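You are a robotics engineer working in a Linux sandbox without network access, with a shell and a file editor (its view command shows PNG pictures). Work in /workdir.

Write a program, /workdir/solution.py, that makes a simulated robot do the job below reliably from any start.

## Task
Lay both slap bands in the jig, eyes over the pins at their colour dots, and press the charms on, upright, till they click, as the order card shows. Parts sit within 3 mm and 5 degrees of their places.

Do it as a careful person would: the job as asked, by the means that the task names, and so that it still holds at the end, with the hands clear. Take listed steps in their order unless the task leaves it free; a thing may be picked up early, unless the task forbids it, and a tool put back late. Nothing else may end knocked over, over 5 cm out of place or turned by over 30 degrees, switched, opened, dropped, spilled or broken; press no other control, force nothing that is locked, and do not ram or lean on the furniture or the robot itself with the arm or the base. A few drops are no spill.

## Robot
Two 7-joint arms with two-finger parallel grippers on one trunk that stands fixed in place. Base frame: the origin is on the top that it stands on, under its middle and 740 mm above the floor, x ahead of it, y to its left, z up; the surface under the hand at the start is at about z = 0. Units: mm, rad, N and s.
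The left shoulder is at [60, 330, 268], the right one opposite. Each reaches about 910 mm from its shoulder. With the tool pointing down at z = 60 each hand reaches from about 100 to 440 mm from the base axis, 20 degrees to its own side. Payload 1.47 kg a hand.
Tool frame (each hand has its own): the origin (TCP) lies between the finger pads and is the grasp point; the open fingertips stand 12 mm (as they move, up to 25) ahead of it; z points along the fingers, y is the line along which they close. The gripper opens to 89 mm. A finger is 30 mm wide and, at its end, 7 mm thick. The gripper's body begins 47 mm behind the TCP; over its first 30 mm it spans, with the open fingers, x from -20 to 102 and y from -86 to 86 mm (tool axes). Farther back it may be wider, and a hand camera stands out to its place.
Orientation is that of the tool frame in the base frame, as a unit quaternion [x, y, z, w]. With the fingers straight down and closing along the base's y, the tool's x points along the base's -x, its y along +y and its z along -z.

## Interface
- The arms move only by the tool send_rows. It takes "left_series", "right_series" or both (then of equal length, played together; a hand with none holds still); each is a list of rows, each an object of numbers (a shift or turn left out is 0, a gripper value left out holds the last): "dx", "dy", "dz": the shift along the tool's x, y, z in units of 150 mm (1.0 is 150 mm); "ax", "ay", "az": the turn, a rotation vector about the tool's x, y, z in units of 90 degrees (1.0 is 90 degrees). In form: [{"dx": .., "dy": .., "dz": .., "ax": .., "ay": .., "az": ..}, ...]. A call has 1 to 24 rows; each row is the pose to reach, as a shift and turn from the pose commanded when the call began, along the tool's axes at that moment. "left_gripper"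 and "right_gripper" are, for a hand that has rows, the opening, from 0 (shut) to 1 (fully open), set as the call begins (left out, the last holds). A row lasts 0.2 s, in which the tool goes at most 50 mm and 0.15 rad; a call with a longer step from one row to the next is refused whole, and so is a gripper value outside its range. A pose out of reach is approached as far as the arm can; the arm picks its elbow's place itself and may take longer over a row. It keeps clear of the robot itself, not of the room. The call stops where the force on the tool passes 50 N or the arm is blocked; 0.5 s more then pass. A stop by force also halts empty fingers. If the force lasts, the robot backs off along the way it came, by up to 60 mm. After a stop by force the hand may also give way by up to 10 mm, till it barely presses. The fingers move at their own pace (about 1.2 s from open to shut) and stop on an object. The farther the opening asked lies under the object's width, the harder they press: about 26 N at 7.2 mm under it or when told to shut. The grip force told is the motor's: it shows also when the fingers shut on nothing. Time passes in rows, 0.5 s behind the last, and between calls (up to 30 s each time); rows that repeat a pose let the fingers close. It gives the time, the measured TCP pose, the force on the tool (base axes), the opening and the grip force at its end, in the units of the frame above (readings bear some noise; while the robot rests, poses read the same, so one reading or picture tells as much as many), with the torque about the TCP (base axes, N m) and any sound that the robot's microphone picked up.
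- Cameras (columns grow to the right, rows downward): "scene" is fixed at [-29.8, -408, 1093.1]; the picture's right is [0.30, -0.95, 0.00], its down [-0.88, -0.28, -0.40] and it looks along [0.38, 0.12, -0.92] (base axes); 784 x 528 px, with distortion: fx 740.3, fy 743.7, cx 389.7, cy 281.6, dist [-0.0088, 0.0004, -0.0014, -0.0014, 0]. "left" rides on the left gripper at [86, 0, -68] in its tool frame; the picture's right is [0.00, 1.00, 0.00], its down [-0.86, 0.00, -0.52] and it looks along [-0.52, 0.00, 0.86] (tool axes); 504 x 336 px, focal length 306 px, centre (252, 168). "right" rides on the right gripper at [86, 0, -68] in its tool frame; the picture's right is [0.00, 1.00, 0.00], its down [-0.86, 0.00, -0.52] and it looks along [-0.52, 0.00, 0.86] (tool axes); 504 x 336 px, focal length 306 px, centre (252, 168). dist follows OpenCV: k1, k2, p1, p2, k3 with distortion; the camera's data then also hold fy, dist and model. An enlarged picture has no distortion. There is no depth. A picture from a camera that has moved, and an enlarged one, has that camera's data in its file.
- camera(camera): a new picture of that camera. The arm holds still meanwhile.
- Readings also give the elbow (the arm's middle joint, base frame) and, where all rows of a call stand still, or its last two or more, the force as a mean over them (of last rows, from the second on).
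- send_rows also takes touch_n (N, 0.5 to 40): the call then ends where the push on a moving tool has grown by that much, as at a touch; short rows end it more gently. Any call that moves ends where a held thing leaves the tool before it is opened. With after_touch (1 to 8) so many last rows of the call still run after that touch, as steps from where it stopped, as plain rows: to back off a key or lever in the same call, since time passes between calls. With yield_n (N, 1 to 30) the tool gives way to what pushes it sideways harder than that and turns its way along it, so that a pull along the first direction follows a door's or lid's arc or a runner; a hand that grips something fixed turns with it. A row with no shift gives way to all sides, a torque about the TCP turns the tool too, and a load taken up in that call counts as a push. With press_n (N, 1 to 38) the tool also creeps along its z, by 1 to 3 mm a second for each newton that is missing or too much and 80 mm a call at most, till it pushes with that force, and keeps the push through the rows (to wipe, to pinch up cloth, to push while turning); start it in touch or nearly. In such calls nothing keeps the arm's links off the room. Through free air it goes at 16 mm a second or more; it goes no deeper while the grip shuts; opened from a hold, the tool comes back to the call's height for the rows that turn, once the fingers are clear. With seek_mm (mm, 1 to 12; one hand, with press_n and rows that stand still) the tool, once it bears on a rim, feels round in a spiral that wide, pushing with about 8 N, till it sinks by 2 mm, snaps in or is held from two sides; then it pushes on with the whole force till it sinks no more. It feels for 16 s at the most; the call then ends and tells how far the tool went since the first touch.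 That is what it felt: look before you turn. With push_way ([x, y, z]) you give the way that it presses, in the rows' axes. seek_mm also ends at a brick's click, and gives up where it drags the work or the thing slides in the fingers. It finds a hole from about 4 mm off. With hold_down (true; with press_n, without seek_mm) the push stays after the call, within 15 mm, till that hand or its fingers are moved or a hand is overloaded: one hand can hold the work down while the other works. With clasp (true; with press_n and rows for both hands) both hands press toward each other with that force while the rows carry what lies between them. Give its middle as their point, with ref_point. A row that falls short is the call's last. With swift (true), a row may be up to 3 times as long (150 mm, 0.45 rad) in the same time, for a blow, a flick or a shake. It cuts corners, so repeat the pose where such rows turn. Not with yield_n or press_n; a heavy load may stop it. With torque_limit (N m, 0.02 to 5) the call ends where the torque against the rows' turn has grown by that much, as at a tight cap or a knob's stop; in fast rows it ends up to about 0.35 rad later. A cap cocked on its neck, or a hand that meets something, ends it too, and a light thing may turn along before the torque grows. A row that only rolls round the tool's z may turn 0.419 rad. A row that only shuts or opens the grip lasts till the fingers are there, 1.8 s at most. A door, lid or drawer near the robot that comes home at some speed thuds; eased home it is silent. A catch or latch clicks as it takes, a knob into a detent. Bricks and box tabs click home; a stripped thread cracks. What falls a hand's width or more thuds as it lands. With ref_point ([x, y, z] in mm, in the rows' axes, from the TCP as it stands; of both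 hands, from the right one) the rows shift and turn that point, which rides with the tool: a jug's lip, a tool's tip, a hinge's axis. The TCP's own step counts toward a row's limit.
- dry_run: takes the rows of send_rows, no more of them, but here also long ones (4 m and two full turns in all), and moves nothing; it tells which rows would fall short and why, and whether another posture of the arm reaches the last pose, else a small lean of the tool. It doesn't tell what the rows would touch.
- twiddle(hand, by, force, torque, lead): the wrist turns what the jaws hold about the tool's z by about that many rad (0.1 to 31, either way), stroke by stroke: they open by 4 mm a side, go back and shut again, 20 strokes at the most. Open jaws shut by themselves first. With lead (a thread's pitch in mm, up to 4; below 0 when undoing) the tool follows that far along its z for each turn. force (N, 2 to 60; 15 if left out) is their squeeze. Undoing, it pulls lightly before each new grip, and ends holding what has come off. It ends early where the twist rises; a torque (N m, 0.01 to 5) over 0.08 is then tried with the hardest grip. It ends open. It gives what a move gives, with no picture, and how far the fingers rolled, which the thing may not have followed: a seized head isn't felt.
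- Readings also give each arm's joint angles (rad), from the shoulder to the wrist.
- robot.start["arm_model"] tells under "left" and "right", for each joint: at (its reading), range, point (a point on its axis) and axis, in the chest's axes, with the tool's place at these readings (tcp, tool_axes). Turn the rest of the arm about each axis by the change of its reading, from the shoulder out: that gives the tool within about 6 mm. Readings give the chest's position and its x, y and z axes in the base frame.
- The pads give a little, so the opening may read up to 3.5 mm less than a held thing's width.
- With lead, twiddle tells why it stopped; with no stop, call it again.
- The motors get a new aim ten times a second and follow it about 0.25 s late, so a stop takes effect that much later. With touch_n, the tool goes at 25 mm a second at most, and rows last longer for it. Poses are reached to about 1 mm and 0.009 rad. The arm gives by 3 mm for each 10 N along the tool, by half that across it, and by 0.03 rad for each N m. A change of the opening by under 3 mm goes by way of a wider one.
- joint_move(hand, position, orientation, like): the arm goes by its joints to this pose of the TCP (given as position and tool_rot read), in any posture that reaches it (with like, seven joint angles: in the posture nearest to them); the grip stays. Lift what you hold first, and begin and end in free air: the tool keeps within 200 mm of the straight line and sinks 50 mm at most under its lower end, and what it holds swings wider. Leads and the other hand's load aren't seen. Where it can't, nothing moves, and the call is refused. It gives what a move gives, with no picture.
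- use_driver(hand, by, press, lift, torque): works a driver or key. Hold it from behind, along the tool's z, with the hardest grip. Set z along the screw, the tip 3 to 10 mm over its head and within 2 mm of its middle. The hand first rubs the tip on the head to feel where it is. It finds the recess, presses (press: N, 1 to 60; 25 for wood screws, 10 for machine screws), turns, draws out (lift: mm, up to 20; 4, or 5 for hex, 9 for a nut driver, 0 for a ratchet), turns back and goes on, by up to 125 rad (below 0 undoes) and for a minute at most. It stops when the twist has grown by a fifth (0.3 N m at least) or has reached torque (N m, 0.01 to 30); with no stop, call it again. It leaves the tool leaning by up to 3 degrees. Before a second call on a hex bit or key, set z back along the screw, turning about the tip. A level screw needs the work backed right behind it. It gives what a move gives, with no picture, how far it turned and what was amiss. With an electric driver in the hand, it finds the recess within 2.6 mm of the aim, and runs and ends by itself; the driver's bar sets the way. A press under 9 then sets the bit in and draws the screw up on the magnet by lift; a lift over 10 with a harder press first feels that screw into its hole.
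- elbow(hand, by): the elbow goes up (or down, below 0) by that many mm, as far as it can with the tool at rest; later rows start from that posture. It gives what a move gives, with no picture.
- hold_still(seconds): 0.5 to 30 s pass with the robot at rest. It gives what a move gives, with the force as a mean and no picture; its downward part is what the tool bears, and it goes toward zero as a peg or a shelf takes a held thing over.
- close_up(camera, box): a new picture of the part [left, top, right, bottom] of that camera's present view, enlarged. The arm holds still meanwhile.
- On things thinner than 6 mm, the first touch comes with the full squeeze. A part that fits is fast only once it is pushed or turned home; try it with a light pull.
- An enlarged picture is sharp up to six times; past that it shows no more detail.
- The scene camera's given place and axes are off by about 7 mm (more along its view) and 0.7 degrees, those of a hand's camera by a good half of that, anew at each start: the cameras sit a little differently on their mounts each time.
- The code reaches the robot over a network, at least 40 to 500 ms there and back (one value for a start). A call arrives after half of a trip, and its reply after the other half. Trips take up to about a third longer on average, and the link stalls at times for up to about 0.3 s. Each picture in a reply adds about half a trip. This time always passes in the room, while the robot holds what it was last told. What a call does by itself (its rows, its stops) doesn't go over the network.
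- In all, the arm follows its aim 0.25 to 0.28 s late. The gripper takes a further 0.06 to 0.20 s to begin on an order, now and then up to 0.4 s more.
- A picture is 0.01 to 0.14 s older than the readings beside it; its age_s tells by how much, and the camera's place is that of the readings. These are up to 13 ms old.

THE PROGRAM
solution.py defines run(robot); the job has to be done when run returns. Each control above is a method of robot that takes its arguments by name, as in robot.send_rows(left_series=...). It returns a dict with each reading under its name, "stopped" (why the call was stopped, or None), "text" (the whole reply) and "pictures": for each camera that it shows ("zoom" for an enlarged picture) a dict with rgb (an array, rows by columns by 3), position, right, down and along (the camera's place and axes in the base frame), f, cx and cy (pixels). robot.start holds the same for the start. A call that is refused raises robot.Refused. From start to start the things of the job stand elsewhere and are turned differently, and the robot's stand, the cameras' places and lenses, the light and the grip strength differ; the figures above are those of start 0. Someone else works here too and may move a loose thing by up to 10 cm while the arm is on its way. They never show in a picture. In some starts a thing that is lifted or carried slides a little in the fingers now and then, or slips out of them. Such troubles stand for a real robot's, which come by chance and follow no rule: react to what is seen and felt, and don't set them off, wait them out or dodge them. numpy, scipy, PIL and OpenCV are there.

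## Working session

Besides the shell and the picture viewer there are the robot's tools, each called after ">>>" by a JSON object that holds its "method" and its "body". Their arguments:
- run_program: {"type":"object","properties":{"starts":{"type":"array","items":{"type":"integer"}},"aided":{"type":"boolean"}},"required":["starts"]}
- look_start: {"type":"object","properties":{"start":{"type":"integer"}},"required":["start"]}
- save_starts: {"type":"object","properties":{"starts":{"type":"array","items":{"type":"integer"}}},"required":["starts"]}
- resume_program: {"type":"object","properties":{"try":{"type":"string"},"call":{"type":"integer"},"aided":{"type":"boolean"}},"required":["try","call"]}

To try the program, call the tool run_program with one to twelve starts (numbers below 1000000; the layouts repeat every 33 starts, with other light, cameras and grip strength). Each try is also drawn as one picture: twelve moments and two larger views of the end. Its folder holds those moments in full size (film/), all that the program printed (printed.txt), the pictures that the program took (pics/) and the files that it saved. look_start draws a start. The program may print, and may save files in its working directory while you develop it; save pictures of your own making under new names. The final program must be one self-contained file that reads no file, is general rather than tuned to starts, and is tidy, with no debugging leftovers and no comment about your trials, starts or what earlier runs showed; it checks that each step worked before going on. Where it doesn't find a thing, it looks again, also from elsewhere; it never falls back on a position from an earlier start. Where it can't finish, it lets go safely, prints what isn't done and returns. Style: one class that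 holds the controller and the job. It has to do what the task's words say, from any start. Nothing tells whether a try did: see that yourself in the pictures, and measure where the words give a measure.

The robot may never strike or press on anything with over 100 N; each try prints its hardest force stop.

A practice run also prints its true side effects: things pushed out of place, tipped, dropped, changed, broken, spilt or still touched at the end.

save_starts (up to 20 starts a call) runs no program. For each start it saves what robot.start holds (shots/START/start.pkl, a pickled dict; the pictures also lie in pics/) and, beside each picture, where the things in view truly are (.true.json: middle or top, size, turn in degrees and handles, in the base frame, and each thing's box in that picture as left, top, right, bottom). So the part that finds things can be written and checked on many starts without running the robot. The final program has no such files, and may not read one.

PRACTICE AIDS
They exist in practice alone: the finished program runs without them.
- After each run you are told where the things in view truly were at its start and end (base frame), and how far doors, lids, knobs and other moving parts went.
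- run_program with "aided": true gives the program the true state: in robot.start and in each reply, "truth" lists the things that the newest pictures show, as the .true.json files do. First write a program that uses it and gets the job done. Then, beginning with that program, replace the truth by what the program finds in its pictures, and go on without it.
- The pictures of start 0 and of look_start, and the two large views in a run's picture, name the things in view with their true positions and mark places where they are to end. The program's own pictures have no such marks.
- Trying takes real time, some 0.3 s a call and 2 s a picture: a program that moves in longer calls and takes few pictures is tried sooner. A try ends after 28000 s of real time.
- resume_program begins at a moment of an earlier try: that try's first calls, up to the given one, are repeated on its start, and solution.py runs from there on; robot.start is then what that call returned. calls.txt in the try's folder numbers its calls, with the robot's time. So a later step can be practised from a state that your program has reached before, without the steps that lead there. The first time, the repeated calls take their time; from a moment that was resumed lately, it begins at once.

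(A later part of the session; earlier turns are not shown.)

```bash
cd /workdir; cat src/a_head.py src/h_job.py
```

```text
"""Lays two slap bands in their jig and presses charms onto them as the order card shows.

Everything is found with the two hand cameras. Lengths are in mm, angles in rad, poses are 4 x 4
matrices in the base frame. The x axis of the jig and of a band runs from the eye to the far end;
the y axis of a charm points to the top of its sign. The origin of each lies in its top face.
"""
from contextlib import suppress
from functools import lru_cache
from itertools import islice, product
from types import SimpleNamespace as Thing

import cv2
import numpy as np
from numpy import radians as rad
from numpy.linalg import inv, norm
from scipy import ndimage
from scipy.spatial.transform import Rotation

SIDE = {'left': 1, 'right': -1}
PICTURE = np.array([504, 336])
CAMERA_PLACE = (86.5, 0.0, -68.0)

JIG_TOP = 20.0
LANES = (36.0, -36.0)
EYE_X = -104.0
STUDS_X = -76.0 + 28.0 * np.arange(7)
DOTS = np.array([[-128.0, y, 0.0] for y in LANES])
GUIDES = np.array([[108.0, y + side * 16.8, 2.5] for y in LANES for side in (1, -1)])
BAND_THICK, BAND_WIDTH, REST_TOP, RIDGE_X = 3.0, 25.0, 16.0, 70.0
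CHARM_THICK, CHARM_WIDTH, BOARD_TOP = 10.0, 20.0, 7.0
BAND_LEVELS = BAND_THICK + np.array([0.0, REST_TOP, JIG_TOP])
CHARM_LEVELS = CHARM_THICK + np.array([0.0, BOARD_TOP, JIG_TOP, JIG_TOP + BAND_THICK])
LEANING, FALLEN = rad(11), rad(58)


# ---------------------------------------------------------------- geometry

def wrap(angle, period=2 * np.pi):
    return (angle + period / 2) % period - period / 2


def frame(shift=(0, 0, 0), turn=(0, 0, 0)):
    pose = np.eye(4)
    pose[:3, :3] = Rotation.from_rotvec(turn).as_matrix()
    pose[:3, 3] = shift
    return pose


def level(place, yaw):
    return frame(place, (0, 0, yaw))


def tool(place, yaw, pitch=0.0):
    """A tool that points down, with its camera on the side that yaw names."""
    return level(place, yaw) @ frame(turn=(np.pi, 0, 0)) @ frame(turn=(0, pitch, 0))


def heading(pose):
    return np.arctan2(pose[1, 0], pose[0, 0])


def tilt(pose):
    return np.arccos(np.clip(pose[2, 2], -1, 1))


def facing(pose):
    """The way over the table to which a pose leans."""
    return np.arctan2(pose[1, 2], pose[0, 2])


def turn_between(a, b):
    return Rotation.from_matrix(a[:3, :3].T @ b[:3, :3]).as_rotvec()


def carry(pose, points):
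    return np.asarray(points, float) @ pose[:3, :3].T + pose[:3, 3]


def raised(pose, by):
    return frame((0, 0, by)) @ pose


def apart(a, b):
    """The distance over the table between two poses."""
    return norm(a[:2, 3] - b[:2, 3])


def lattice(xs, ys, zs):
    return np.array(list(product(xs, ys, zs)), float)


def ring(x, y, z, radius, angles=np.arange(0, 360, 10)):
    a = rad(angles)
    return np.c_[x + radius * np.cos(a), y + radius * np.sin(a), np.full(len(a), z)]


def tip_reach(opening):
    """How far the fingertips stand ahead of the TCP."""
    return np.sqrt(55.0 ** 2 - ((opening - 18.0) / 2) ** 2) - 29.6


def finger_corners(opening, side):
    """A convex body around one finger, in tool axes."""
    inner, tip = opening / 2, tip_reach(opening)
    return np.vstack([lattice((-15, 15), (side * inner, side * (inner + thick)), [tip - back])
                      for back, thick in ((0, 7), (28, 15), (62, 34))])


# ---------------------------------------------------------------- shapes of the parts

def outline(points, hole=False, convex=True, weight=1.0, crease=False):
    """An outline where the thing's own colour ends or, for a crease, where the colour changes at all."""
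    return Thing(points=np.asarray(points, float), sign=-1 if hole else 1, convex=convex, weight=weight, crease=crease)


def band_corners():
    quarter = np.arange(0, 91, 15)
    corners = ((1, 1, 8.5, 0), (-1, 1, 6.0, 90), (-1, -1, 6.0, 180), (1, -1, 8.5, 270))
    return np.vstack([ring(sx * (115 - r), sy * (BAND_WIDTH / 2 - r), z, r, a + quarter)
                      for sx, sy, r, a in corners for z in (-0.3, 0.3 - BAND_THICK)])


def stud_outline(x):
    return outline(np.vstack([ring(x, 0, 3.6, 2.75), ring(x, 0, 5.0, 1.6)]), hole=True)


JIG = Thing(body=lattice(np.arange(-120, 121, 16), (-66, -8, 8, 66), [0]),
            parts=[outline(lattice((-139.7, 139.7), (-74.7, 74.7), (-0.5, -19.5)), weight=0.4)]
            + [outline(ring(*dot, 6.0), hole=True) for dot in DOTS]
            + [outline(guide + lattice((-3.9, 3.9), (-3.5, 3.5), (-2.5, 2.3)), hole=True) for guide in GUIDES])
BAND = Thing(body=lattice(np.arange(-90, 107, 7), (-7, 7), [0]),
             parts=[outline(band_corners()), outline(ring(EYE_X, 0, -1.5, 3.0), hole=True)]
             + [stud_outline(x) for x in STUDS_X])
LAID_BAND = Thing(body=BAND.body, parts=[BAND.parts[0], stud_outline(EYE_X), *BAND.parts[2:]])
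RIM = Thing(body=ring(0, 0, 0, 8.3),
            parts=[outline(np.vstack([ring(0, 0, z, r, np.arange(0, 360, 5)) for z, r in ((0, 9), (-1, 10), (-9.4, 10))]),
                           crease=True),
                   outline(ring(0, 0, 0, 9, np.arange(0, 360, 5)), weight=0.5, crease=True)])
SILHOUETTE = Thing(body=RIM.body, parts=RIM.parts[:1])
CHARM_MIDDLE = np.array([0, 0, -CHARM_THICK / 2])
CHARM_BODY, BAND_BODY = RIM.parts[0].points, lattice(np.linspace(-115, 115, 13), (-12.5, 12.5), (0, -BAND_THICK))

    # ------------------------------------------------------------ taking and leaving things

    def plans(self, hand, grasp, release, opening, cost, **more):
        """Yields the plan to carry a thing between these tool poses, if the hand can do so."""
        posture = self.posture_for(hand, grasp, release)
        if all(self.within(hand, pose, opening, posture) for pose in (grasp, release)):
            tight = max(0.0, 1 - min(self.slack(hand, pose, posture) for pose in (grasp, release)) / 15)
            yield Thing(hand=hand, grasp=grasp, release=release, opening=opening, posture=posture,
                        cost=cost + tight + 0.8 * abs(posture), **more)

    def choose(self, plans):
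        def cost(plan):
            rolls = [self.roll(plan.hand, pose, plan.posture) for pose in (self.pose(plan.hand), plan.grasp, plan.release)]
            return plan.cost + 0.2 * np.abs(np.diff(rolls)).sum() + 0.6 * (plan.hand != self.hand)

        return min(plans, key=cost, default=None)

    def hover(self, plan, height=HOVER):
        self.use(plan.hand)
        self.travel(raised(plan.grasp, height - plan.grasp[2, 3]), plan.opening, plan.grasp, plan.posture)

    def take(self, thing, points, grasp, opening, width):
        """Comes down on a thing and shuts the fingers on it."""
        self.move(raised(grasp, 14), 30, opening=opening)
        self.settle(raised(grasp, 14), [(0, 0, 0)], 1.2)
        for _ in range(2):
            if self.move(grasp, 3, touch_n=5.0) and abs(self.pose()[2, 3] - grasp[2, 3]) < 1.0 or self.now['stopped']:
                break
        if self.pose()[2, 3] - grasp[2, 3] > 2.2:
            self.barred.append((self.hand, grasp))
            self.leads.append(thing)
            raise RuntimeError('the fingers came down on something')
        self.grip(width - 8)
        if abs(self.opening() - width + 0.5) > 3:
            self.grip(opening)
            self.leads.append(thing)
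            raise RuntimeError('the thing is not in the fingers')
        self.held = Thing(grasp=inv(self.pose()) @ thing, points=points, width=width, opening=opening)
        self.held.grasp[1, 3] = 0

    def let_go(self):
        opening, self.held = self.held.opening, None
        self.grip(opening)
        self.move(raised(self.aim[self.hand], 20), 10)

    def free_places(self, held, hand, near, pitch=0.0):
        """Tool poses that set a held thing down on bare table, those near this point first."""
        places = MAP[::13, ::13].reshape(-1, 2)
        places = places[on_map(self.room, places) > 38]
        others = np.reshape([charm.pose[:2, 3] for charm in self.charms], (-1, 2))
        load = carry(held.grasp, held.points)
        lowest = carry(tool((0, 0, 0), 0, pitch), np.vstack([load, finger_corners(held.width, 1)]))[:, 2].min()
        for place in places[np.argsort(norm(places - near[:2], axis=1))]:
            if (norm(others - place, axis=1) > 50).all() and not self.over_jig((*place, 0), 35):
                for roll in rad([120, -120, 90, -90, 150, -150] if pitch else [0, 60, -60, 120, -120]):
                    pose = tool((0, 0, 0.5 - lowest), self.bearing(hand, frame((*place, 0))) + roll, pitch)
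                    pose[:2, 3] = place - carry(pose, load.mean(0))[:2]
                    body = carry(pose, np.vstack([hand_corners(held.opening), WRIST]))
                    if (on_map(self.room, carry(pose, load)).min() > 10 and on_map(self.room, body[body[:, 2] < 45]).min() > 0
                            and self.within(hand, pose, held.opening, 0, load)):
                        yield pose

    def set_down(self, release):
        """Puts the held thing on the table and returns where it was left."""
        self.travel(raised(release, 22), onward=release)
        self.move(raised(release, -0.5), 3, touch_n=3.0)
        if self.pose()[2, 3] - release[2, 3] > 6:
            self.room = np.minimum(self.room, norm(MAP - release[:2, 3], axis=2))
            raise RuntimeError('the place was not free')
        left = self.pose() @ self.held.grasp
        self.let_go()
        return level((*left[:2, 3], 0), heading(left))

    def recover(self):
        """Leaves the working hand empty and off the work after a step has failed."""
        for attempt in range(5):
            try:
                if self.held and attempt < 3:
                    self.leads.append(self.set_down(next(self.free_places(self.held, self.hand, self.pose()[:3, 3]))))
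                elif self.held:
                    self.leads.append(self.pose())
                    self.move(raised(self.pose(), 20 - self.pose()[2, 3]), 3, touch_n=3.0)
                    self.let_go()
                self.rise(HOVER)
                return
            except Exception as trouble:
                print('While recovering:', repr(trouble))

    # ------------------------------------------------------------ bands

    @staticmethod
    def band_hold(band, x, yaw):
        """The tool pose, in a band's frame, that takes it by its edges; the fingertips pass it where they can."""
        backed = abs(abs(x) - RIDGE_X) < 22 or min(abs(band[2, 3] - BAND_THICK - floor) for floor in (0, JIG_TOP)) < 1.5
        return tool((x, 0, tip_reach(BAND_WIDTH) - BAND_THICK - (0.9 if backed else 2.3)), yaw)

    def band_plans(self, band, lane):
        for hand, x, yaw in product(SIDE, (0, -20, 20, -44, 44, -70, 70, -94, 84), (0, np.pi)):
            hold = self.band_hold(band, x, yaw)
            cost = abs(x) / 50 + 0.3 * (x * np.cos(yaw) > 0) + 0.8 * (abs(abs(x) - RIDGE_X) < 22)
            yield from self.plans(hand, band @ hold, self.lane_pose(lane) @ hold, BAND_OPENING, cost, x=x, yaw=yaw)

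    def lay_band(self, lane):
        """Finds a lane's band, takes it by its edges and lays it."""
        band, lane.band = self.find_band(lane) if lane.band is None else lane.band, None
        band = level(band[:3, 3], heading(band)) if abs(band[2, 0]) < rad(2) and tilt(band) < LEANING else band
        plan = self.choose(self.band_plans(band, lane))
        if plan is None:
            raise RuntimeError('no hand reaches both the band and its lane')
        self.hover(plan, 120)
        view = self.look()
        found = self.fit_band([view], lane, band, (2, 2, 1.5, .5, .5, 1))
        if found.score < 0.5 or apart(found.pose, band) > 5:
            self.leads.append(band)
            raise RuntimeError('the band is no longer where it was seen')
        band = laid_flat(view, found.pose, BAND_LEVELS)
        self.take(band, BAND_BODY, band @ self.band_hold(band, plan.x, plan.yaw), BAND_OPENING, BAND_WIDTH)
        if not any(self.seat_band(lane, feel) for feel in (False, False, True, True)):
            raise RuntimeError('the band did not go down over its pin')
        lane.laid = True
        self.let_go()

    def seat_band(self, lane, feel):
        """Measures the held band and the jig, then lowers the eye over the pin. Returns whether it went down."""
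        above = raised(self.lane_pose(lane), 70) @ inv(self.held.grasp)
        inward, ahead = -lane.y * self.jig[:3, 1], (50 + self.held.grasp[0, 3]) * above[:3, 0]
        stations = [frame(shift) @ above for shift in (inward + ahead, ahead, inward)]
        self.travel(next((pose for pose in stations if self.slack(self.hand, pose, self.posture[self.hand]) > 5), above))
        view = self.look()
        guess = view.tool @ self.held.grasp
        fits = [self.fit_band([view], lane, guess @ frame((slid, 0, 0)), (3, 1.5, 1, .4, 2, 2)) for slid in (0, -6, 6, -12, 12)]
        band = max(fits, key=lambda result: result.score - apart(result.pose, guess) / 100)
        if band.score < 0.5:
            raise RuntimeError('the band is not seen in the hand')
        self.held.grasp = inv(view.tool) @ band.pose
        hide(view, carry(band.pose, BAND_BODY), 1.5)
        self.follow_jig(view)
        seated = self.lane_pose(lane) @ inv(self.held.grasp)
        lowest = JIG_TOP + tip_reach(BAND_WIDTH)
        seated = raised(seated, max(0.0, lowest - seated[2, 3]))
        self.travel(raised(seated, 11), onward=seated)
        self.settle(raised(seated, 11), carry(self.held.grasp, [(EYE_X, 0, 0), (GUIDES[0, 0], 0, 0)]), 0.45)
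        self.move(raised(seated, -0.5), 1.5, touch_n=3.0)
        if feel and self.pose()[2, 3] - seated[2, 3] > 2.2:
            self.play({self.hand: [self.aim[self.hand]] * 2}, press_n=4.0, seek_mm=3.0)
        return self.pose()[2, 3] - seated[2, 3] < 2.2

    def check_band(self, lane):
        """Looks from both sides whether a band lies right; where it does not, notes how it lies."""
        views, right, ends = [], True, np.array([(EYE_X, 0, 0), (GUIDES[0, 0], 0, 0)])
        for side in (1, -1):
            views.append(self.look_down_on(self.lane_pose(lane)[:3, 3], 220, heading(self.jig) + side * np.pi / 2, 2 * np.pi, 0.0))
            self.follow_jig(views[-1])
            found = self.laid_band(views[-1], lane)
            misses = carry(inv(self.lane_pose(lane)) @ found.pose, ends) - ends
            right &= found.score > 0.45 and shows_ends(found) and np.abs(misses[:, :2]).max() < 2.0
        lane.laid = lane.done = right
        if not right:
            found = self.fit_band(views, lane, self.lane_pose(lane), (4, 4, 3, 2, 2, 2), (7, 5, 3, 2, 1, 0.7))
            if found.score > 0.6 and shows_ends(found):
                lane.band = found.pose
            else:
                self.leads.append(self.lane_pose(lane))

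    # ------------------------------------------------------------ bringing charms

    def jig_points(self, near):
        """Points (x, y, top) of the jig and of all that stands on it round a place, but for a stud right there."""
        points = [lattice(np.linspace(-140, 140, 71), np.linspace(-75, 75, 31), [0])]
        points += [guide + lattice((-4, 0, 4), (-3.5, 3.5), [4]) for guide in GUIDES]
< truncated lines 313-363 >
...in [self.charm_grasp(charm.pose, facing(charm.pose) + turn, offset)]
                      for cost in [underfoot(pose, obstacles) + abs(offset) / 10 + leaning * (abs(np.sin(turn)) + 0.3 * abs(turn))]
                      for plan in self.plans(hand, pose, pose, CHARM_OPENING, cost)]
            for plan in sorted(grasps, key=lambda plan: plan.cost)[:3]:
                held = self.would_hold(plan.grasp, charm)
                for release in islice(self.free_places(held, hand, self.workplace(best[0].hand)), 150):
                    after = self.charm_at(charm.design, release @ held.grasp)
                    relays = list(self.plans(hand, plan.grasp, release, CHARM_OPENING, plan.cost, slot=None))
                    if relays and any(self.charm_plans(after, best)):
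                        yield from relays
                        break

    def workplace(self, hand):
        """A place that this hand reaches with ease and the other one too."""
        return np.array([320.0, 0.3 * self.base[hand][1]])

    @staticmethod
    def would_hold(grasp, charm):
        return Thing(grasp=inv(grasp) @ charm.pose, points=CHARM_BODY, width=CHARM_WIDTH, opening=CHARM_OPENING)

    @staticmethod
    def charm_at(design, pose):
        return Thing(design=design, pose=level((*pose[:2, 3], CHARM_THICK), heading(pose)), clutter=np.empty((0, 3)))

    def plan_charm(self, charm, slots):
        holds = [hold for slot in slots for hold in self.holds(slot)]
        plan = holds and (self.choose(self.charm_plans(charm, holds)) or self.choose(self.relay_plans(charm, holds)))
        if not plan:
            raise RuntimeError('no hand can take this charm to its stud')
        return plan

    def forget(self, charm):
        self.charms = [other for other in self.charms if other is not charm]
        self.spots = self.spots[norm(self.spots[:, :2] - charm.pose[:2, 3], axis=1) > 20]

    def bring_charm(self, charm, slots):
        """Sets a charm on one of these studs, by way of a free place if need be."""
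        looks = 0
        for _ in range(10):
            plan = self.plan_charm(charm, slots)
            there = plan.hand == self.hand and plan.posture == self.posture[self.hand] and apart(self.pose(), plan.grasp) < 30
            if looks and there and norm(turn_between(self.pose(), plan.grasp)) < 0.6:
                self.forget(charm)
                self.take(charm.pose, CHARM_BODY, plan.grasp, CHARM_OPENING, CHARM_WIDTH)
                if plan.slot:
                    self.seat_charm(charm, plan)
                    return
                charm, looks = self.charm_at(charm.design, self.set_down(plan.release)), 0
                self.charms.append(charm)
                continue
            self.hover(plan)
            if looks < 2:
                self.forget(charm)
                expected, charm, looks = charm.pose, self.measure_charm(charm.design, charm.pose[:3, 3]), looks + 1
                if charm is None:
                    self.leads.append(expected)
                    raise RuntimeError('a charm is no longer where it was seen')
                for slot in self.slots:
                    if slot.design is charm.design and not slot.charm and apart(self.slot_pose(slot), charm.pose) < 2.5:
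                        slot.charm, self.clicked = charm, False
                        return
                self.charms.append(charm)
        raise RuntimeError('the charm could not be brought into a good grasp')

    def tip_plans(self, charm):
        """Ways to take a fallen charm and let it go on a free place, tipped toward lying face up."""
        obstacles, middle, lean = self.obstacles(charm), carry(charm.pose, CHARM_MIDDLE), tilt(charm.pose)
        if lean > np.pi - LEANING:
            turns, pitches, bite = np.arange(0, 360, 30), (-18, 60), (0, 0, 0.7)
        elif lean > rad(120):
            turns, pitches, bite = (0, 180), (0, 60), (-4, 0, 1.5)
        else:
            turns, pitches, bite = (0, 180), (0, 50), (-5, 0, 4.0)
        for hand, turn in product(SIDE, turns):
            grasp = tool(middle, facing(charm.pose) + rad(turn), rad(pitches[0])) @ frame((-bite[0], 0, bite[2] - tip_reach(CHARM_WIDTH)))
            cost = underfoot(grasp, obstacles) / 3 + 6 * (len(turns) == 2 and turn > 0)
            if self.within(hand, grasp, CHARM_OPENING, self.posture_for(hand, grasp)):
                releases = self.free_places(self.would_hold(grasp, charm), hand, self.workplace(hand), rad(pitches[1]))
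                for release in islice(releases, 12):
                    yield from self.plans(hand, grasp, release, CHARM_OPENING, cost)

    def right_charm(self, charm):
        """Looks from two sides at a charm that has fallen on its edge or its face, and tips it on by a quarter turn."""
        views, ahead = [], facing(charm.pose)
        for turn in (0, np.pi):
            middle = carry(charm.pose, CHARM_MIDDLE)
            top = self.look_down_on(middle, 190, ahead + turn, 2 * np.pi, rad(-10))
            views.append(self.look(middle, 3.0))
        charm.pose = find_fallen(views, middle)
        if charm.pose is None:
            raise RuntimeError('what seemed a fallen charm is none')
        charm.clutter = self.clutter(top, charm.pose)
        plan = self.choose(self.tip_plans(charm))
        if plan is None:
            raise RuntimeError('no hand can tip the fallen charm')
        self.hover(plan)
        self.forget(charm)
        self.take(charm.pose, CHARM_BODY, plan.grasp, CHARM_OPENING, CHARM_WIDTH)
        self.leads.append(self.set_down(plan.release))

    # ------------------------------------------------------------ putting charms on

    def find_stud(self, slot, held=None):
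        """The pose in which this stud's charm is to end, from a picture of its band under the hand."""
        view = self.look()
        if held is not None:
            hide(view, carry(held, CHARM_BODY))
        found = self.laid_band(view, slot.lane)
        seat = level(carry(found.pose, (slot.x, 0, CHARM_THICK)), heading(found.pose))
        if found.score < 0.45 or apart(seat, self.slot_pose(slot)) > 4:
            slot.lane.done = False
            raise RuntimeError('the band is not seen in its place')
        self.note_jig(frame(0.5 * (seat - self.slot_pose(slot))[:3, 3]) @ self.jig)
        return seat

    @staticmethod
    def askew(design, pose, seat):
        return wrap(heading(pose) - heading(seat), 2 * np.pi / design.folds)

    def measure_held(self, charm):
        """Measures how the charm sits in the fingers; if it has slid, its height and lean are left free."""
        guess = self.pose() @ self.held.grasp
        view = self.look(guess[:3, 3], 4.0)
        found = refit(view, charm, guess, (1.5, 1.5, .1, .5, .5, 4), (2.0, 1.2, 0.7, 0.5, 0.4))
        if not found.sure or found.score < 0.7 or apart(found.pose, guess) > 1.8:
            found = max((refit(view, charm, frame(view.tool[:3, :3] @ slid) @ guess, (3, 3, 3, 8, 8, 8), (2.5, 1.5, 1, 0.6, 0.4))
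                         for slid in lattice((-4, 0, 4), [0], (0, 3))), key=lambda result: result.score)
        if not found.sure or tilt(found.pose) > LEANING:
            raise RuntimeError('the charm has shifted in the fingers')
        self.held.grasp = inv(view.tool) @ found.pose
        return found.pose

    def seat_charm(self, charm, plan):
        """Lowers the held charm onto its stud, upright, and lets go of it."""
        seated, self.clicked = plan.release, False
        for _ in range(3):
            self.travel(raised(seated, 48), onward=seated)
            held = self.measure_held(charm)
            seat = self.find_stud(plan.slot, held)
            charm.pose = level(seat[:3, 3], heading(held) - self.askew(charm.design, held, seat))
            seated = charm.pose @ inv(self.held.grasp)
            if underfoot(seated, self.jig_points(seat), 0.0):
                raise RuntimeError('the charm has turned in the fingers')
            self.move(raised(seated, 8), 15)
            self.settle(raised(seated, 8), [self.held.grasp[:3, 3]], 0.5)
            self.move(raised(seated, -0.5), 1.2, touch_n=4.0)
            if not self.clicked and self.pose()[2, 3] - seated[2, 3] > 2.5:
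                self.play({self.hand: [self.aim[self.hand]] * 2}, press_n=6.0, seek_mm=3.0)
            if self.clicked or self.pose()[2, 3] - seated[2, 3] < 2.5:
                plan.slot.charm = charm
                self.let_go()
                return
        raise RuntimeError('the charm did not go down over its stud')

    def inspect(self, slot):
        """Measures the charm on this stud and returns by how much it stands askew."""
        charm, seat = slot.charm, self.find_stud(slot)
        view = self.look(seat[:3, 3], 4.0)
        found = max((refit(view, charm, level(seat[:3, 3], heading(charm.pose) + turn), (2, 2, .3, .5, .5, 8), (2.5, 1.5, 1, 0.6, 0.4))
                     for turn in rad([0, 12, -12, 24, -24, 36, -36])), key=lambda result: result.likeness + result.score)
        if not found.sure or apart(found.pose, seat) > 3:
            slot.charm = None
            self.leads.append(seat)
            raise RuntimeError('the charm is not seen on its stud')
        charm.pose = level((*found.pose[:2, 3], seat[2, 3]), heading(found.pose))
        return self.askew(charm.design, found.pose, seat)

    def twist(self, charm, hold, by):
        """Turns a charm on its stud."""
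        start, end = (self.charm_grasp(charm.pose, heading(hold.grasp) + side * by / 2, hold.offset) for side in (-1, 1))
        self.take(charm.pose, CHARM_BODY, start, CHARM_OPENING, CHARM_WIDTH)
        self.move(end @ inv(start) @ self.aim[self.hand], torque_limit=0.3)
        charm.pose = level(charm.pose[:3, 3], heading(charm.pose) + by)
        self.let_go()

    def press(self, charm, hold, force):
        """Presses a charm down with the shut fingertips."""
        touching = tool(charm.pose[:3, 3] + (0, 0, tip_reach(0)), heading(hold.grasp)) @ frame((-0.4 * hold.offset, 0, 0))
        self.move(raised(touching, 12), 15, opening=0.0)
        self.move(raised(touching, 3), 5)
        self.move(raised(touching, -force / 2.2), 1.5, touch_n=force)
        self.move(raised(self.aim[self.hand], 12), 6)

    def fasten(self, slot):
        """Sees to it that the charm on this stud stands upright and has clicked."""
        pushes = list(PUSHES)
        for _ in range(8):
            hold = self.choose(self.holds(slot))
            if hold is None:
                raise RuntimeError('no hand reaches the charm on its stud')
            self.hover(hold, hold.grasp[2, 3] + 48)
            askew = self.inspect(slot)
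            if abs(askew) > rad(3.5 if self.clicked else 2.0):
                self.twist(slot.charm, hold, -np.clip(askew, -rad(24), rad(24)))
            elif self.clicked:
                slot.done = True
                return
            elif pushes:
                self.press(slot.charm, hold, pushes.pop(0))
            else:
                break
        raise RuntimeError('the charm did not click' if not self.clicked else 'the charm would not stand upright')

    def next_charm(self, slots):
        """Deals with a charm that the order still needs: first one astray on the jig, then those for cramped studs."""
        def room(slot):
            return min(NEAR, *(norm(self.spoke(hand, self.slot_pose(slot))) for hand in SIDE))

        def rank(charm):
            return (not self.over_jig(charm.pose[:3, 3]), min(room(slot) for slot in slots if slot.design is charm.design),
                    norm(self.spoke(self.hand, charm.pose)) > FAR, apart(charm.pose, self.jig))

        charm = min((c for c in self.charms if any(slot.design is c.design for slot in slots)), key=rank, default=None)
        if self.fallen and self.tips < 2 * ATTEMPTS and (charm is None or self.over_jig(self.fallen[-1].pose[:3, 3])):
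            self.tips += 1
            self.right_charm(self.fallen.pop())
            return
        if charm is None:
            self.survey(for_charms=True)
            for slot in slots:
                slot.failures += 2 * all(other.design is not slot.design for other in self.charms)
            return
        slots = [slot for slot in slots if slot.design is charm.design]
        for slot in slots:
            slot.failures += 1
        self.bring_charm(charm, [slot for slot in slots if room(slot) == min(map(room, slots))])
        for slot in slots:
            slot.failures = 0

    # ------------------------------------------------------------ the whole job

    def step(self):
        """Does the next thing that is missing. Returns False when nothing is left that can be done."""
        lanes = [lane for lane in self.lanes if not lane.done and (lane.laid or lane.failures < ATTEMPTS)]
        slots = [slot for slot in self.slots if slot.lane.done and not slot.done and slot.failures < ATTEMPTS]
        loose = [slot for slot in slots if slot.charm]
        if not self.jig_known:
            self.find_jig()
        elif not self.slots:
            self.read_card()
        elif len(self.calibrated) < 2:
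            self.calibrate(min(set(SIDE) - self.calibrated, key=lambda hand: hand != self.hand))
        elif self.table is None:
            self.map_table()
        elif lanes:
            lanes[0].failures += not lanes[0].laid
            (self.check_band if lanes[0].laid else self.lay_band)(lanes[0])
        elif loose:
            loose[0].failures += 2
            self.fasten(loose[0])
        elif slots and self.leads:
            self.search(self.leads.pop()[:3, 3])
        elif slots:
            self.next_charm(slots)
        elif not self.reviewed:
            self.reviewed = True
            for lane in self.lanes:
                lane.done = False
        else:
            return False
        return True

    def run(self):
        setbacks = record = 0
        while setbacks < 12:
            try:
                if not self.step():
                    break
            except Exception as trouble:
                print('Setback:', trouble)
                setbacks += 1
                self.recover()
            progress = sum(part.done for part in self.lanes + self.slots)
            if progress > record:
                setbacks, record = 0, progress
        for hand in SIDE:
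            try:
                self.park(hand)
            except Exception as trouble:
                print('While parking:', trouble)
        missing = [] if self.slots else ['reading the order card']
        missing += [f'band {index + 1}' for index, lane in enumerate(self.lanes) if not lane.done]
        missing += [f'charm {index % 7 + 1} of band {index // 7 + 1}' for index, slot in enumerate(self.slots) if not slot.done]
        print('Not done: ' + ', '.join(missing) if missing else 'Both bands are laid and all charms are on.')


def run(robot):
    Bracelets(robot).run()
```

>>> {"method": "run_program", "body": {"starts": [41,52,46]}}

```text
start 41: the program ran to its end; ended at 647 s after 423 calls; force stops 0; side effects: none; picture: runs/018_start41/film.png
truly, at the start (base frame, mm): band jig middle [303.0, 226.0, 14.0], turned -179.0 degrees; slap band middle [172.0, 459.0, 18.0], turned -83.0 degrees; heart charm middle [544.0, -184.0, 5.0], turned 9.0 degrees; letter m charm middle [366.0, 674.0, 12.0], turned -180.0 degrees; letter a charm middle [522.0, -11.0, 5.0], turned 38.0 degrees; letter m charm middle [435.0, 577.0, 5.0], turned 98.0 degrees; letter a charm middle [355.0, -151.0, 12.0], turned -151.0 degrees; letter n charm middle [441.0, 376.0, 5.0], turned -50.0 degrees; heart charm middle [442.0, -7.0, 5.0], turned -125.0 degrees; star charm middle [291.0, 526.0, 10.0], turned 169.0 degrees; letter r charm middle [449.0, 486.0, 5.0], turned -145.0 degrees; letter a charm middle [282.0, -34.0, 5.0], turned 45.0 degrees; letter v charm middle [326.0, 602.0, 12.0], turned -64.0 degrees; letter o charm middle [307.0, 34.0, 12.0], turned 172.0 degrees; star charm middle [327.0, 478.0, 12.0], turned -153.0 degrees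; letter e charm middle [379.0, 56.0, 12.0], turned -53.0 degrees
truly, at the end (base frame, mm): band jig middle [303.0, 226.0, 14.0], turned -179.0 degrees; slap band middle [172.0, 459.0, 18.0], turned -83.0 degrees; slap band middle [141.0, -15.0, 18.0], turned -72.0 degrees; heart charm middle [544.0, -184.0, 5.0], turned 9.0 degrees; letter m charm middle [366.0, 674.0, 12.0], turned -180.0 degrees; letter a charm middle [522.0, -11.0, 5.0], turned 38.0 degrees; letter m charm middle [435.0, 577.0, 5.0], turned 98.0 degrees; letter a charm middle [355.0, -151.0, 12.0], turned -151.0 degrees; letter n charm middle [441.0, 376.0, 5.0], turned -50.0 degrees; heart charm middle [454.0, -70.0, 5.0], turned -125.0 degrees; star charm middle [291.0, 526.0, 10.0], turned 169.0 degrees; letter b charm middle [225.0, -155.0, 5.0], turned -178.0 degrees; letter r charm middle [583.0, 8.0, 5.0], turned -179.0 degrees; letter a charm middle [457.0, -143.0, 10.0], turned -51.0 degrees; letter v charm middle [326.0, 602.0, 12.0], turned -64.0 degrees; letter o charm middle [307.0, 35.0, 12.0], turned 172.0 degrees
Setback ValueError('min() iterable argument is empty') Traceback (most recent call last):
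Setback RuntimeError('the thing is not in the fingers') Traceback (most recent call last):
=== tip 1 recognised 1 fallen [] others 0
real 1311 sim 645.4

start 52: the program ran to its end; ended at 440 s after 354 calls; force stops 0; side effects: none; picture: runs/018_start52/film.png
truly, at the start (base frame, mm): band jig middle [307.0, -114.0, 14.0], turned -178.0 degrees; slap band middle [236.0, 296.0, 18.0], turned -85.0 degrees; slap band middle [200.0, -369.0, 18.0], turned -101.0 degrees; heart charm middle [525.0, -443.0, 5.0], turned 136.0 degrees; letter m charm middle [420.0, 426.0, 5.0], turned -152.0 degrees; letter a charm middle [366.0, -422.0, 12.0], turned 6.0 degrees; letter m charm middle [441.0, 329.0, 5.0], turned -23.0 degrees; letter a charm middle [291.0, -423.0, 12.0], turned 50.0 degrees; letter n charm middle [335.0, 28.0, 5.0], turned -39.0 degrees; heart charm middle [395.0, -313.0, 12.0], turned -69.0 degrees; star charm middle [329.0, 239.0, 12.0], turned -44.0 degrees; letter b charm middle [391.0, -554.0, 5.0], turned 93.0 degrees; letter r charm middle [523.0, 244.0, 5.0], turned 5.0 degrees; letter a charm middle [331.0, -351.0, 12.0], turned -81.0 degrees; letter v charm middle [296.0, 323.0, 12.0], turned 174.0 degrees; letter o charm middle [343.0, -300.0, 12.0], turned -58.0 degrees
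truly, at the end (base frame, mm): band jig middle [307.0, -114.0, 14.0], turned -178.0 degrees; slap band middle [236.0, 296.0, 18.0], turned -85.0 degrees; slap band middle [200.0, -369.0, 18.0], turned -101.0 degrees; heart charm middle [525.0, -443.0, 5.0], turned 136.0 degrees; letter m charm middle [420.0, 426.0, 5.0], turned -152.0 degrees; letter a charm middle [365.0, -424.0, 12.0], turned 6.0 degrees; letter m charm middle [441.0, 329.0, 5.0], turned -23.0 degrees; letter a charm middle [290.0, -424.0, 12.0], turned 50.0 degrees; letter n charm middle [335.0, 28.0, 5.0], turned -39.0 degrees; heart charm middle [482.0, -228.0, 5.0], turned -46.0 degrees; star charm middle [329.0, 239.0, 12.0], turned -44.0 degrees; letter b charm middle [391.0, -554.0, 5.0], turned 93.0 degrees; letter r charm middle [523.0, 244.0, 5.0], turned 5.0 degrees; letter a charm middle [243.0, 112.0, 5.0], turned -29.0 degrees; letter v charm middle [296.0, 323.0, 12.0], turned 174.0 degrees; letter o charm middle [342.0, -302.0, 12.0], turned -58.0 degrees
Setback RuntimeError('what seemed a fallen charm is none') Traceback (most recent call last):
Setback RuntimeError('what seemed a fallen charm is none') Traceback (most recent call last):
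Setback RuntimeError('the move ended early: out of reach') ^^^^^^^^^^^^^^^^^^^^^^^^^^^^^^^^^^^^^^^^^^^^^^^^^^^

real 1004 sim 439.7

start 46: the program ran to its end; ended at 387 s after 285 calls; force stops 0; side effects: none; picture: runs/018_start46/film.png
truly, at the start (base frame, mm): band jig middle [289.0, 278.0, 14.0], turned 173.0 degrees; slap band middle [153.0, 518.0, 18.0], turned -81.0 degrees; slap band middle [110.0, 2.0, 18.0], turned -74.0 degrees; heart charm middle [406.0, -197.0, 10.0], turned 48.0 degrees; letter m charm middle [483.0, 743.0, 5.0], turned 173.0 degrees; letter a charm middle [476.0, -92.0, 5.0], turned -149.0 degrees; letter m charm middle [493.0, 521.0, 5.0], turned -30.0 degrees; letter a charm middle [282.0, -104.0, 10.0], turned 131.0 degrees; letter n charm middle [454.0, 464.0, 5.0], turned -63.0 degrees; heart charm middle [400.0, -21.0, 12.0], turned 90.0 degrees; star charm middle [349.0, 546.0, 12.0], turned 86.0 degrees; letter b charm middle [296.0, -204.0, 10.0], turned -87.0 degrees; letter r charm middle [445.0, 508.0, 5.0], turned 159.0 degrees; letter a charm middle [316.0, -75.0, 12.0], turned -67.0 degrees; letter v charm middle [291.0, 733.0, 5.0], turned 144.0 degrees; letter o charm middle [349.0, -28.0, 12.0], turned 145.0 degrees
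truly, at the end (base frame, mm): band jig middle [289.0, 278.0, 14.0], turned 173.0 degrees; slap band middle [153.0, 518.0, 18.0], turned -81.0 degrees; slap band middle [110.0, 2.0, 18.0], turned -74.0 degrees; heart charm middle [406.0, -197.0, 10.0], turned 47.0 degrees; letter m charm middle [483.0, 743.0, 5.0], turned 173.0 degrees; letter a charm middle [476.0, -92.0, 5.0], turned -149.0 degrees; letter m charm middle [493.0, 521.0, 5.0], turned -30.0 degrees; letter a charm middle [282.0, -104.0, 10.0], turned 131.0 degrees; letter n charm middle [454.0, 464.0, 5.0], turned -63.0 degrees; heart charm middle [481.0, 374.0, 5.0], turned -116.0 degrees; star charm middle [350.0, 546.0, 12.0], turned 86.0 degrees; letter b charm middle [296.0, -204.0, 10.0], turned -87.0 degrees; letter r charm middle [481.0, 275.0, 10.0], turned 171.0 degrees; letter a charm middle [248.0, 174.0, 5.0], turned 21.0 degrees; letter v charm middle [291.0, 733.0, 5.0], turned 144.0 degrees; letter o charm middle [349.0, -28.0, 12.0], turned 145.0 degrees
Setback ValueError('matmul: Input operand 0 does not have enough dimensions (has 0, gufunc core with signature
Setback RuntimeError('the place was not free') Traceback (most recent call last):
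Setback ValueError('matmul: Input operand 0 does not have enough dimensions (has 0, gufunc core with signature

real 902 sim 386.4
```

```bash
cd /workdir; cat src/e_charm.py; cat dev/tail.py
```

```text
# ---------------------------------------------------------------- charms

ROSETTE_RADII = np.arange(0.1, 3.0, 0.14)
ROSETTE_TURNS = np.arange(0, 360, 3)
PLAIN = 0.06


def rosette(mask):
    """A shape in polar form with its slant and size taken out, and the middle and stretch that do so."""
    pixels = np.argwhere(mask > 0.5)[:, ::-1]
    middle = pixels.mean(0)
    values, axes = np.linalg.eigh(np.cov(pixels.T) + np.eye(2) / 12)
    stretch = axes * np.sqrt(values) @ axes.T
    polar = ROSETTE_RADII[:, None, None] * ring(0, 0, 0, 1, ROSETTE_TURNS)[:, :2]
    return sample(mask, middle + polar @ stretch), middle, stretch


def likeness(view, pose, design):
    """How well the picture shows this design on a charm at this pose, from 0 to 1."""
    inside = FACE_RADIUS < 8.0
    pixels, depth = project(view, carry(pose, FACE))
    inside &= visible(view, pixels)
    if inside.sum() < 8000:
        return 0.0
    soft = cv2.GaussianBlur(design.mask, (0, 0), 1.0 + 0.8 * depth.mean() / view.f / FACE_STEP)
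    shading = np.c_[np.ones(inside.sum()), FACE[inside][:, :2]]
    both = np.c_[soft[inside], sample(view.rgb, pixels)[inside]]
    both -= shading @ np.linalg.lstsq(shading, both, rcond=None)[0]
    sign, seen = both[:, 0], both[:, 1:]
    contrast = sign @ seen / (sign @ sign)
    if not same_colours(contrast, design.contrast):
        return 0.0
    return float(np.corrcoef(sign, seen @ contrast)[0, 1])


def sign_guesses(view, designs, size):
    """Rough poses of all shapes in the view that look like one of the designs; size is pixels per mm."""
    lab = cv2.cvtColor(cv2.GaussianBlur(view.rgb, (0, 0), max(0.6, 0.13 * size)) / 255, cv2.COLOR_RGB2Lab)
    channels = (lab[..., 0] * 2.55, lab[..., 1] * 2 + 110, lab[..., 2] * 2 + 100)
    finder = cv2.MSER_create(3, int(12 * size ** 2), int(140 * size ** 2), 0.5, 0.02)
    regions = [region for channel in channels
               for region in finder.detectRegions(np.clip(channel, 0, 255).astype(np.uint8))[0]]
    spectra = np.conj(np.fft.rfft([d.rosette * ROSETTE_RADII[:, None] for d in designs]))
    areas = np.array([d.rosette.sum(1) @ ROSETTE_RADII for d in designs])
    corners = lattice((-5, 5), (-5, 5), [0])
    guesses = []
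    for region in regions:
        low = region.min(0) - 1
        if np.ptp(region, axis=0).max() > 22 * size:
            continue
        mask = np.zeros(np.ptp(region, axis=0)[::-1] + 3, np.float32)
        mask[tuple((region - low).T[::-1])] = 1
        polar, middle, stretch = rosette(mask[::-1].copy())
        common = np.fft.irfft((spectra * np.fft.rfft(polar)).sum(1))
        shares = common / (areas[:, None] + polar.sum(1) @ ROSETTE_RADII - common)
        for index in np.nonzero(shares.max(1) > max(0.62, shares.max() - 0.08))[0]:
            design = designs[index]
            spokes = ((corners - FACE[0, 0])[:, :2] / FACE_STEP - design.middle) @ inv(design.stretch)
            near = np.nonzero(shares[index] > shares[index].max() - 0.05)[0]
            turns = Rotation.from_euler('z', ROSETTE_TURNS[near, None], degrees=True).as_matrix()[:, :2, :2]
            pixels = (middle + spokes @ turns.transpose(0, 2, 1) @ stretch) * (1, -1) + low + (0, len(mask) - 1)
            flat = ground(view, pixels, CHARM_THICK)[..., :2]
            sides = np.linalg.svd(np.stack([flat[:, 2] - flat[:, 0], flat[:, 1] - flat[:, 0]], 1), compute_uv=False)
            skew = 1 - sides[:, 1] / sides[:, 0]
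            choice = np.argmin(skew) if skew.min() < 0.06 else np.argmax(shares[index, near])
            guesses.append(Thing(share=shares[index].max(), design=design, pixels=pixels[choice]))
    guesses.sort(key=lambda guess: -guess.share)
    kept = []
    for guess in guesses:
        twins = [k for k in kept if k.design is guess.design and norm((k.pixels - guess.pixels).mean(0)) < 5 * size]
        if len(twins) < 2 and all(norm(k.pixels - guess.pixels, axis=1).max() > 0.8 * size for k in twins):
            kept.append(guess)
    return [(k.design, pose) for k in kept for pose, _ in planar_poses(view, corners, k.pixels) if tilt(pose) < FALLEN]


def upright(view, pose, design):
    """The turn that a fitted pose still lacks. A ring shows its top only in that its hole is slightly oval."""
    if not design.round:
        return np.eye(4)
    hole = min(norm(part.points, axis=1).mean() for part in design.parts)
    polar = (hole + np.linspace(-1.1, 1.1, 45))[:, None, None] * ring(0, 0, 0, 1, ROSETTE_TURNS)
    seen = sample(view.rgb, project(view, carry(pose, polar))[0]) @ design.contrast
    paint, ink = seen[:7].mean(0), seen[-7:].mean(0)
    printed = sample(design.mask, (polar - FACE[0, 0])[..., :2] / FACE_STEP)
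    seen, printed = (np.fft.fft(image.sum(0))[2] for image in ((seen - paint) / np.maximum(ink - paint, 1), printed))
    return level((0, 0, 0), -np.angle(seen * printed.real) / 2)


def fit_charm(view, design, guess, spread):
    pose = fit([view], design, guess, spread, (1.0, 0.7, 0.5, 0.4)).pose
    return Thing(design=design, pose=pose, score=likeness(view, pose, design))


def recognise(view, designs, distance):
    """The charms of these designs in the view, which lie at about this distance, the surest first."""
    found = []
    for design, guess in sign_guesses(view, designs, view.f / distance):
        if abs(guess[2, 3] - 15) < 0.3 * distance and likeness(view, guess, design) > 0.6:
            found.append(fit_charm(view, design, guess, (30, 30, 30, 15, 15, 15)))
    charms = []
    for charm in sorted(found, key=lambda c: 0.02 * tilt(c.pose) - c.score):
        charm.pixel = project(view, charm.pose[:3, 3])[0]
        sure = charm.score > (0.85 if tilt(charm.pose) < 2 * LEANING else 0.93)
        if sure and all(norm(charm.pixel - c.pixel) > 9 * view.f / distance for c in charms):
            charms.append(charm)
    return charms


def find_rim(view, sign):
    """Fits the charm's body round a sign at this pose, which may lie nearer or farther than it seems."""
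    eye = view.eye[:3, 3]
    rims = [trace(view, sign, part) for part in RIM.parts]
    points, ways = (np.vstack([rim[k][::3] for rim in rims]) for k in (0, 1))
    weights = np.concatenate([np.full(len(rim[0][::3]), part.weight) for rim, part in zip(rims, RIM.parts)])
    ratios = np.arange(0.93, 1.13, 0.008)
    shifts = lattice(*[np.arange(-0.8, 0.9, 0.2)] * 2, [0]) @ sign[:3, :3].T
    middles = (eye + ratios[:, None, None] * (sign[:3, 3] - eye) + shifts).reshape(-1, 3)
    colours = cv2.GaussianBlur(view.tint * SHADED, (0, 0), 1.0)
    pixels, onward = (project(view, middles[:, None] + (points + step * ways) @ sign[:3, :3].T)[0] for step in (0, 0.15))
    across = (onward - pixels)[..., ::-1] * (-1, 1)
    steps = np.minimum(norm(sample(colours, pixels + across) - sample(colours, pixels - across), axis=2), 0.08)
    pose = sign.copy()
    pose[:3, 3] = middles[np.argmax(steps * visible(view, pixels + across) * visible(view, pixels - across) @ weights)]
    rim = fit([view], RIM, pose, (1, 1, 2, .001, .001, .001), (0.4, 0.35))
    return Thing(pose=rim.pose, sign=sign, agree=rim.agree)


def size_up(view, charm):
    """Measures a recognised charm. Its rim tells its distance and middle and, where the sign does not, its lean."""
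    design, sign, eye = charm.design, charm.pose, view.eye[:3, 3]
    if tilt(sign) < LEANING:
        sign = fit_charm(view, design, level(sign[:3, 3], heading(sign)), (9, 9, 9, .2, .2, 60)).pose
    rim = find_rim(view, sign @ upright(view, sign, design))
    if rim.agree[0] < 0.75:
        turns = np.vstack([ring(0, 0, 0, rad(lean), np.arange(0, 360, 400 / lean)) for lean in (10, 20, 30)])
        signs = [fit_charm(view, design, rim.sign @ frame(turn=turn), (9, 9, 30, 1, 1, 9)) for turn in turns]
        rims = [find_rim(view, other.pose) for other in signs if other.score > charm.score - 0.015]
        rim = max([rim] + [other for other in rims if other.agree[0] > rim.agree[0] + 0.2], key=lambda r: r.agree @ (2, 1))
    ratio = (rim.pose[:3, 3] - eye) @ rim.sign[:3, 2] / ((rim.sign[:3, 3] - eye) @ rim.sign[:3, 2])
    printed = np.diag([ratio, ratio, ratio, 1.0])
    printed[:3, 3] = carry(inv(rim.pose), eye + ratio * (rim.sign[:3, 3] - eye))
    parts = [outline(carry(printed, part.points), convex=False) for part in design.parts]
    return Thing(design=design, pose=rim.pose, printed=printed, score=charm.score, rim=rim.agree[0],
                 model=Thing(body=carry(printed, design.body), parts=parts + RIM.parts, contrast=design.contrast))


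def refit(view, charm, guess, spread, reaches):
    """Fits a measured charm anew near a pose, and tells how surely its sign is seen there."""
    found = fit([view], charm.model, guess, spread, reaches)
    found.pose = found.pose @ upright(view, found.pose @ charm.printed, charm.design)
    found.likeness = likeness(view, found.pose @ charm.printed, charm.design)
    found.sure = max(found.likeness, found.agree[:-len(RIM.parts)].mean()) > 0.75
    return found


def markings(views, face):
    """How much a face of a charm is marked, but for its middle; the underside is plain there."""
    marks = []
    for view in views:
        way = carry(inv(face), view.eye[:3, 3])
        pixels = project(view, carry(face, FACE))[0]
        annulus = (FACE_RADIUS > 4.3) & (FACE_RADIUS < 7.5) & visible(view, pixels)
        if way[2] > 0.3 * norm(way) and annulus.sum() > 4000:
            colours = cv2.GaussianBlur(sample(view.tint, pixels), (0, 0), 2.0)[annulus]
            marks.append(np.percentile(norm(colours - np.median(colours, 0), axis=1), 96))
    return min(marks, default=PLAIN)


def find_fallen(views, place):
    """The pose of a charm at about this place that stands on its edge or lies on its face, or None."""
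    leans = [(0, 0), *product([35], range(0, 360, 60)), *product([90], range(0, 180, 20))]
    guesses = [level(place, rad(yaw)) @ frame(turn=(0, rad(lean), 0)) @ frame(-CHARM_MIDDLE) for lean, yaw in leans]
    body = max((fit(views, SILHOUETTE, guess, (6, 6, 6, 12, 12, .001), (4, 2.5, 1.5, 1, 0.6)) for guess in guesses),
               key=lambda result: result.score)
    upper, lower = sorted((body.pose, body.pose @ frame(2 * CHARM_MIDDLE, (np.pi, 0, 0))), key=tilt)
    if body.score < 0.8:
        return None
    if tilt(upper) < FALLEN:
        return lower if markings(views, upper) < PLAIN else None
    return max(upper, lower, key=lambda face: markings(views, face))


# ---- development recorder ----
import pickle as _pk, sys as _sys, time as _time, traceback as _tb
def _six(T): return ' '.join(f'{v:.1f}' for v in [*T[:3,3]])+f' y{np.degrees(heading(T)):.2f} t{np.degrees(min(tilt(T),np.pi-tilt(T))):.1f}'
_SKIP=('play','move','look','run','step','_step','call','go','try_routes','<genexpr>','<listcomp>','fit','fit_band','laid_band','_wrapped','<module>','_refit')
def _who(n=2): return '/'.join([f.name for f in _tb.extract_stack()[:-1] if f.name not in _SKIP][-n:])
class _Rec:
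    def __init__(s,robot):
        s.r=robot;s.start=robot.start;s.Refused=robot.Refused;s.f=open('rec.pkl','wb');s.n=0;s.t0=_time.time();_pk.dump(('start',{},dict(robot.start)),s.f)
    def __getattr__(s,name):
        def call(**k):
            s.n+=1;st=_who()
            try: r=getattr(s.r,name)(**k)
            except s.Refused as x:
                print(f'#{s.n} {name} REFUSED {st} {x}');_pk.dump((name,k,str(x)),s.f);raise
            _pk.dump((name,k,{a:b for a,b in dict(r).items() if a!='pictures' or name=='close_up'}),s.f);s.f.flush()
            ex=[l[:260] for l in r['text'].split('\n') if l and not l.startswith(('time','left_','right_','chest','head')) and 'allow a turn' not in l]
            if name=='send_rows':
                o={a:b for a,b in k.items() if 'series' not in a}
                print(f"#{s.n} t{r['time']} {st} "+' '.join(f"{h[0].upper()}{len(k[h+'_series'])} {r[h+'_position']} F{r[h+'_wrist_force']} w{r[h+'_width']}" for h in SIDE if h+'_series' in k),{a.split('_')[-1] if 'grip' in a else a:round(b,2) for a,b in o.items()} or '',ex or '')
            elif name=='joint_move':
                print(f"#{s.n} t{r['time']} JOINT {_who(3)} {k['hand']} like{np.round(k['like'],1).tolist()} got{np.round(r[k['hand']+'_joint angles'],1).tolist()}",ex or '')
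            elif name=='dry_run':
                if 'short' in r['text']: print(f'#{s.n} dry {st}',ex)
            else: print(f"#{s.n} pic {st} {k.get('camera')} {k.get('box')}")
            return r
        return call
_fit,_size=fit,size_up
def fit(views,model,*a,**k):
    r=_fit(views,model,*a,**k);who=_who(1)
    if who not in('fit_charm','size_up','read_design','locate_band','locate_jig','inspect','find_fallen','find_rim','refit'):
        print(f"   fit {who} {'JIG' if model is JIG else 'BAND' if hasattr(model,'colour') else 'charm'} {_six(r.pose)} d{np.round(carry(inv(a[0]),r.pose[:3,3]),1)} s{r.score:.2f} {np.round(r.agree,1).tolist()}"+(f' seat {_six(r.seat)}' if k.get('calibrate') else ''))
    return r
def _idx(d): return [x is d for x in _job.designs].index(True)
def size_up(view,charm):
    r=_size(view,charm);print(f"   charm {_idx(charm.design)} {_six(r.pose)} s{r.score:.3f} rim{r.rim:.2f} k{r.printed[0,0]:.3f} {np.round(r.printed[:2,3],2)}");return r
_ff,_refit=find_fallen,refit
def find_fallen(views,place):
    r=_ff(views,place)
    if r is not None: print(f"   FALLEN {len(views)} {np.round(carry(r,CHARM_MIDDLE),1)} tilt{np.degrees(tilt(r)):.0f} facing{np.degrees(facing(r)):.0f} marks {markings(views,r):.3f} {markings(views,r@frame(2*CHARM_MIDDLE,(np.pi,0,0))):.3f}")
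    return r
def refit(view,charm,guess,*a):
    r=_refit(view,charm,guess,*a)
    if 'inspect' not in _who(1): print(f"   refit {_six(r.pose)} d{np.round(carry(inv(guess),r.pose[:3,3]),1)} s{r.score:.2f} like{r.likeness:.2f} {np.round(r.agree,1).tolist()}")
    return r
def _spy(name,show):
    old=getattr(Bracelets,name)
    def _wrapped(self,*a,**k):
        t=_time.process_time();r=old(self,*a,**k);print(f'   {name}',show(self,r,*a),f'cpu{_time.process_time()-t:.1f}');return r
    setattr(Bracelets,name,_wrapped)
_slot=lambda s,slot:[x is slot for x in s.slots].index(True)
_spy('inspect',lambda s,r,slot:f'slot{_slot(s,slot)} d{_idx(slot.design)} askew{np.degrees(r):.2f} off{np.round(carry(inv(s.slot_pose(slot)),slot.charm.pose[:3,3])[:2],1)} clicked{s.clicked}')
_spy('plan_charm',lambda s,r,c,slots:f"d{_idx(c.design)} {r.hand} p{r.posture} cost{r.cost:.1f} {'slot%d'%_slot(s,r.slot) if r.slot else 'RELAY'} {_six(r.grasp)} > {_six(r.release)}")
_spy('find_band',lambda s,r,lane:_six(r))
_spy('check_band',lambda s,r,lane:lane.done)
_spy('survey',lambda s,r,*a:sorted(_idx(c.design) for c in s.charms))
_oldstep=Bracelets.step
def _step(self):
    try: return _oldstep(self)
    except RuntimeError: raise
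    except Exception:
        print('BUG',_tb.format_exc());raise
Bracelets.step=_step
def run(robot):
    global _job
    out=_sys.stdout;_sys.stdout=open('log.txt','w',buffering=1);t0=_time.time()
    try:
        _job=Bracelets(_Rec(robot));_job.run()
    except Exception:
        print(_tb.format_exc())
    print('real',round(_time.time()-t0),'sim',_job.now['time'])
    _sys.stdout=out
    L=open('log.txt').read().split('\n');print('\n'.join(l[:110] for l in L[:-3] if l.startswith(('Setback','While')))[-400:]);print('\n'.join(L[-3:]))
```

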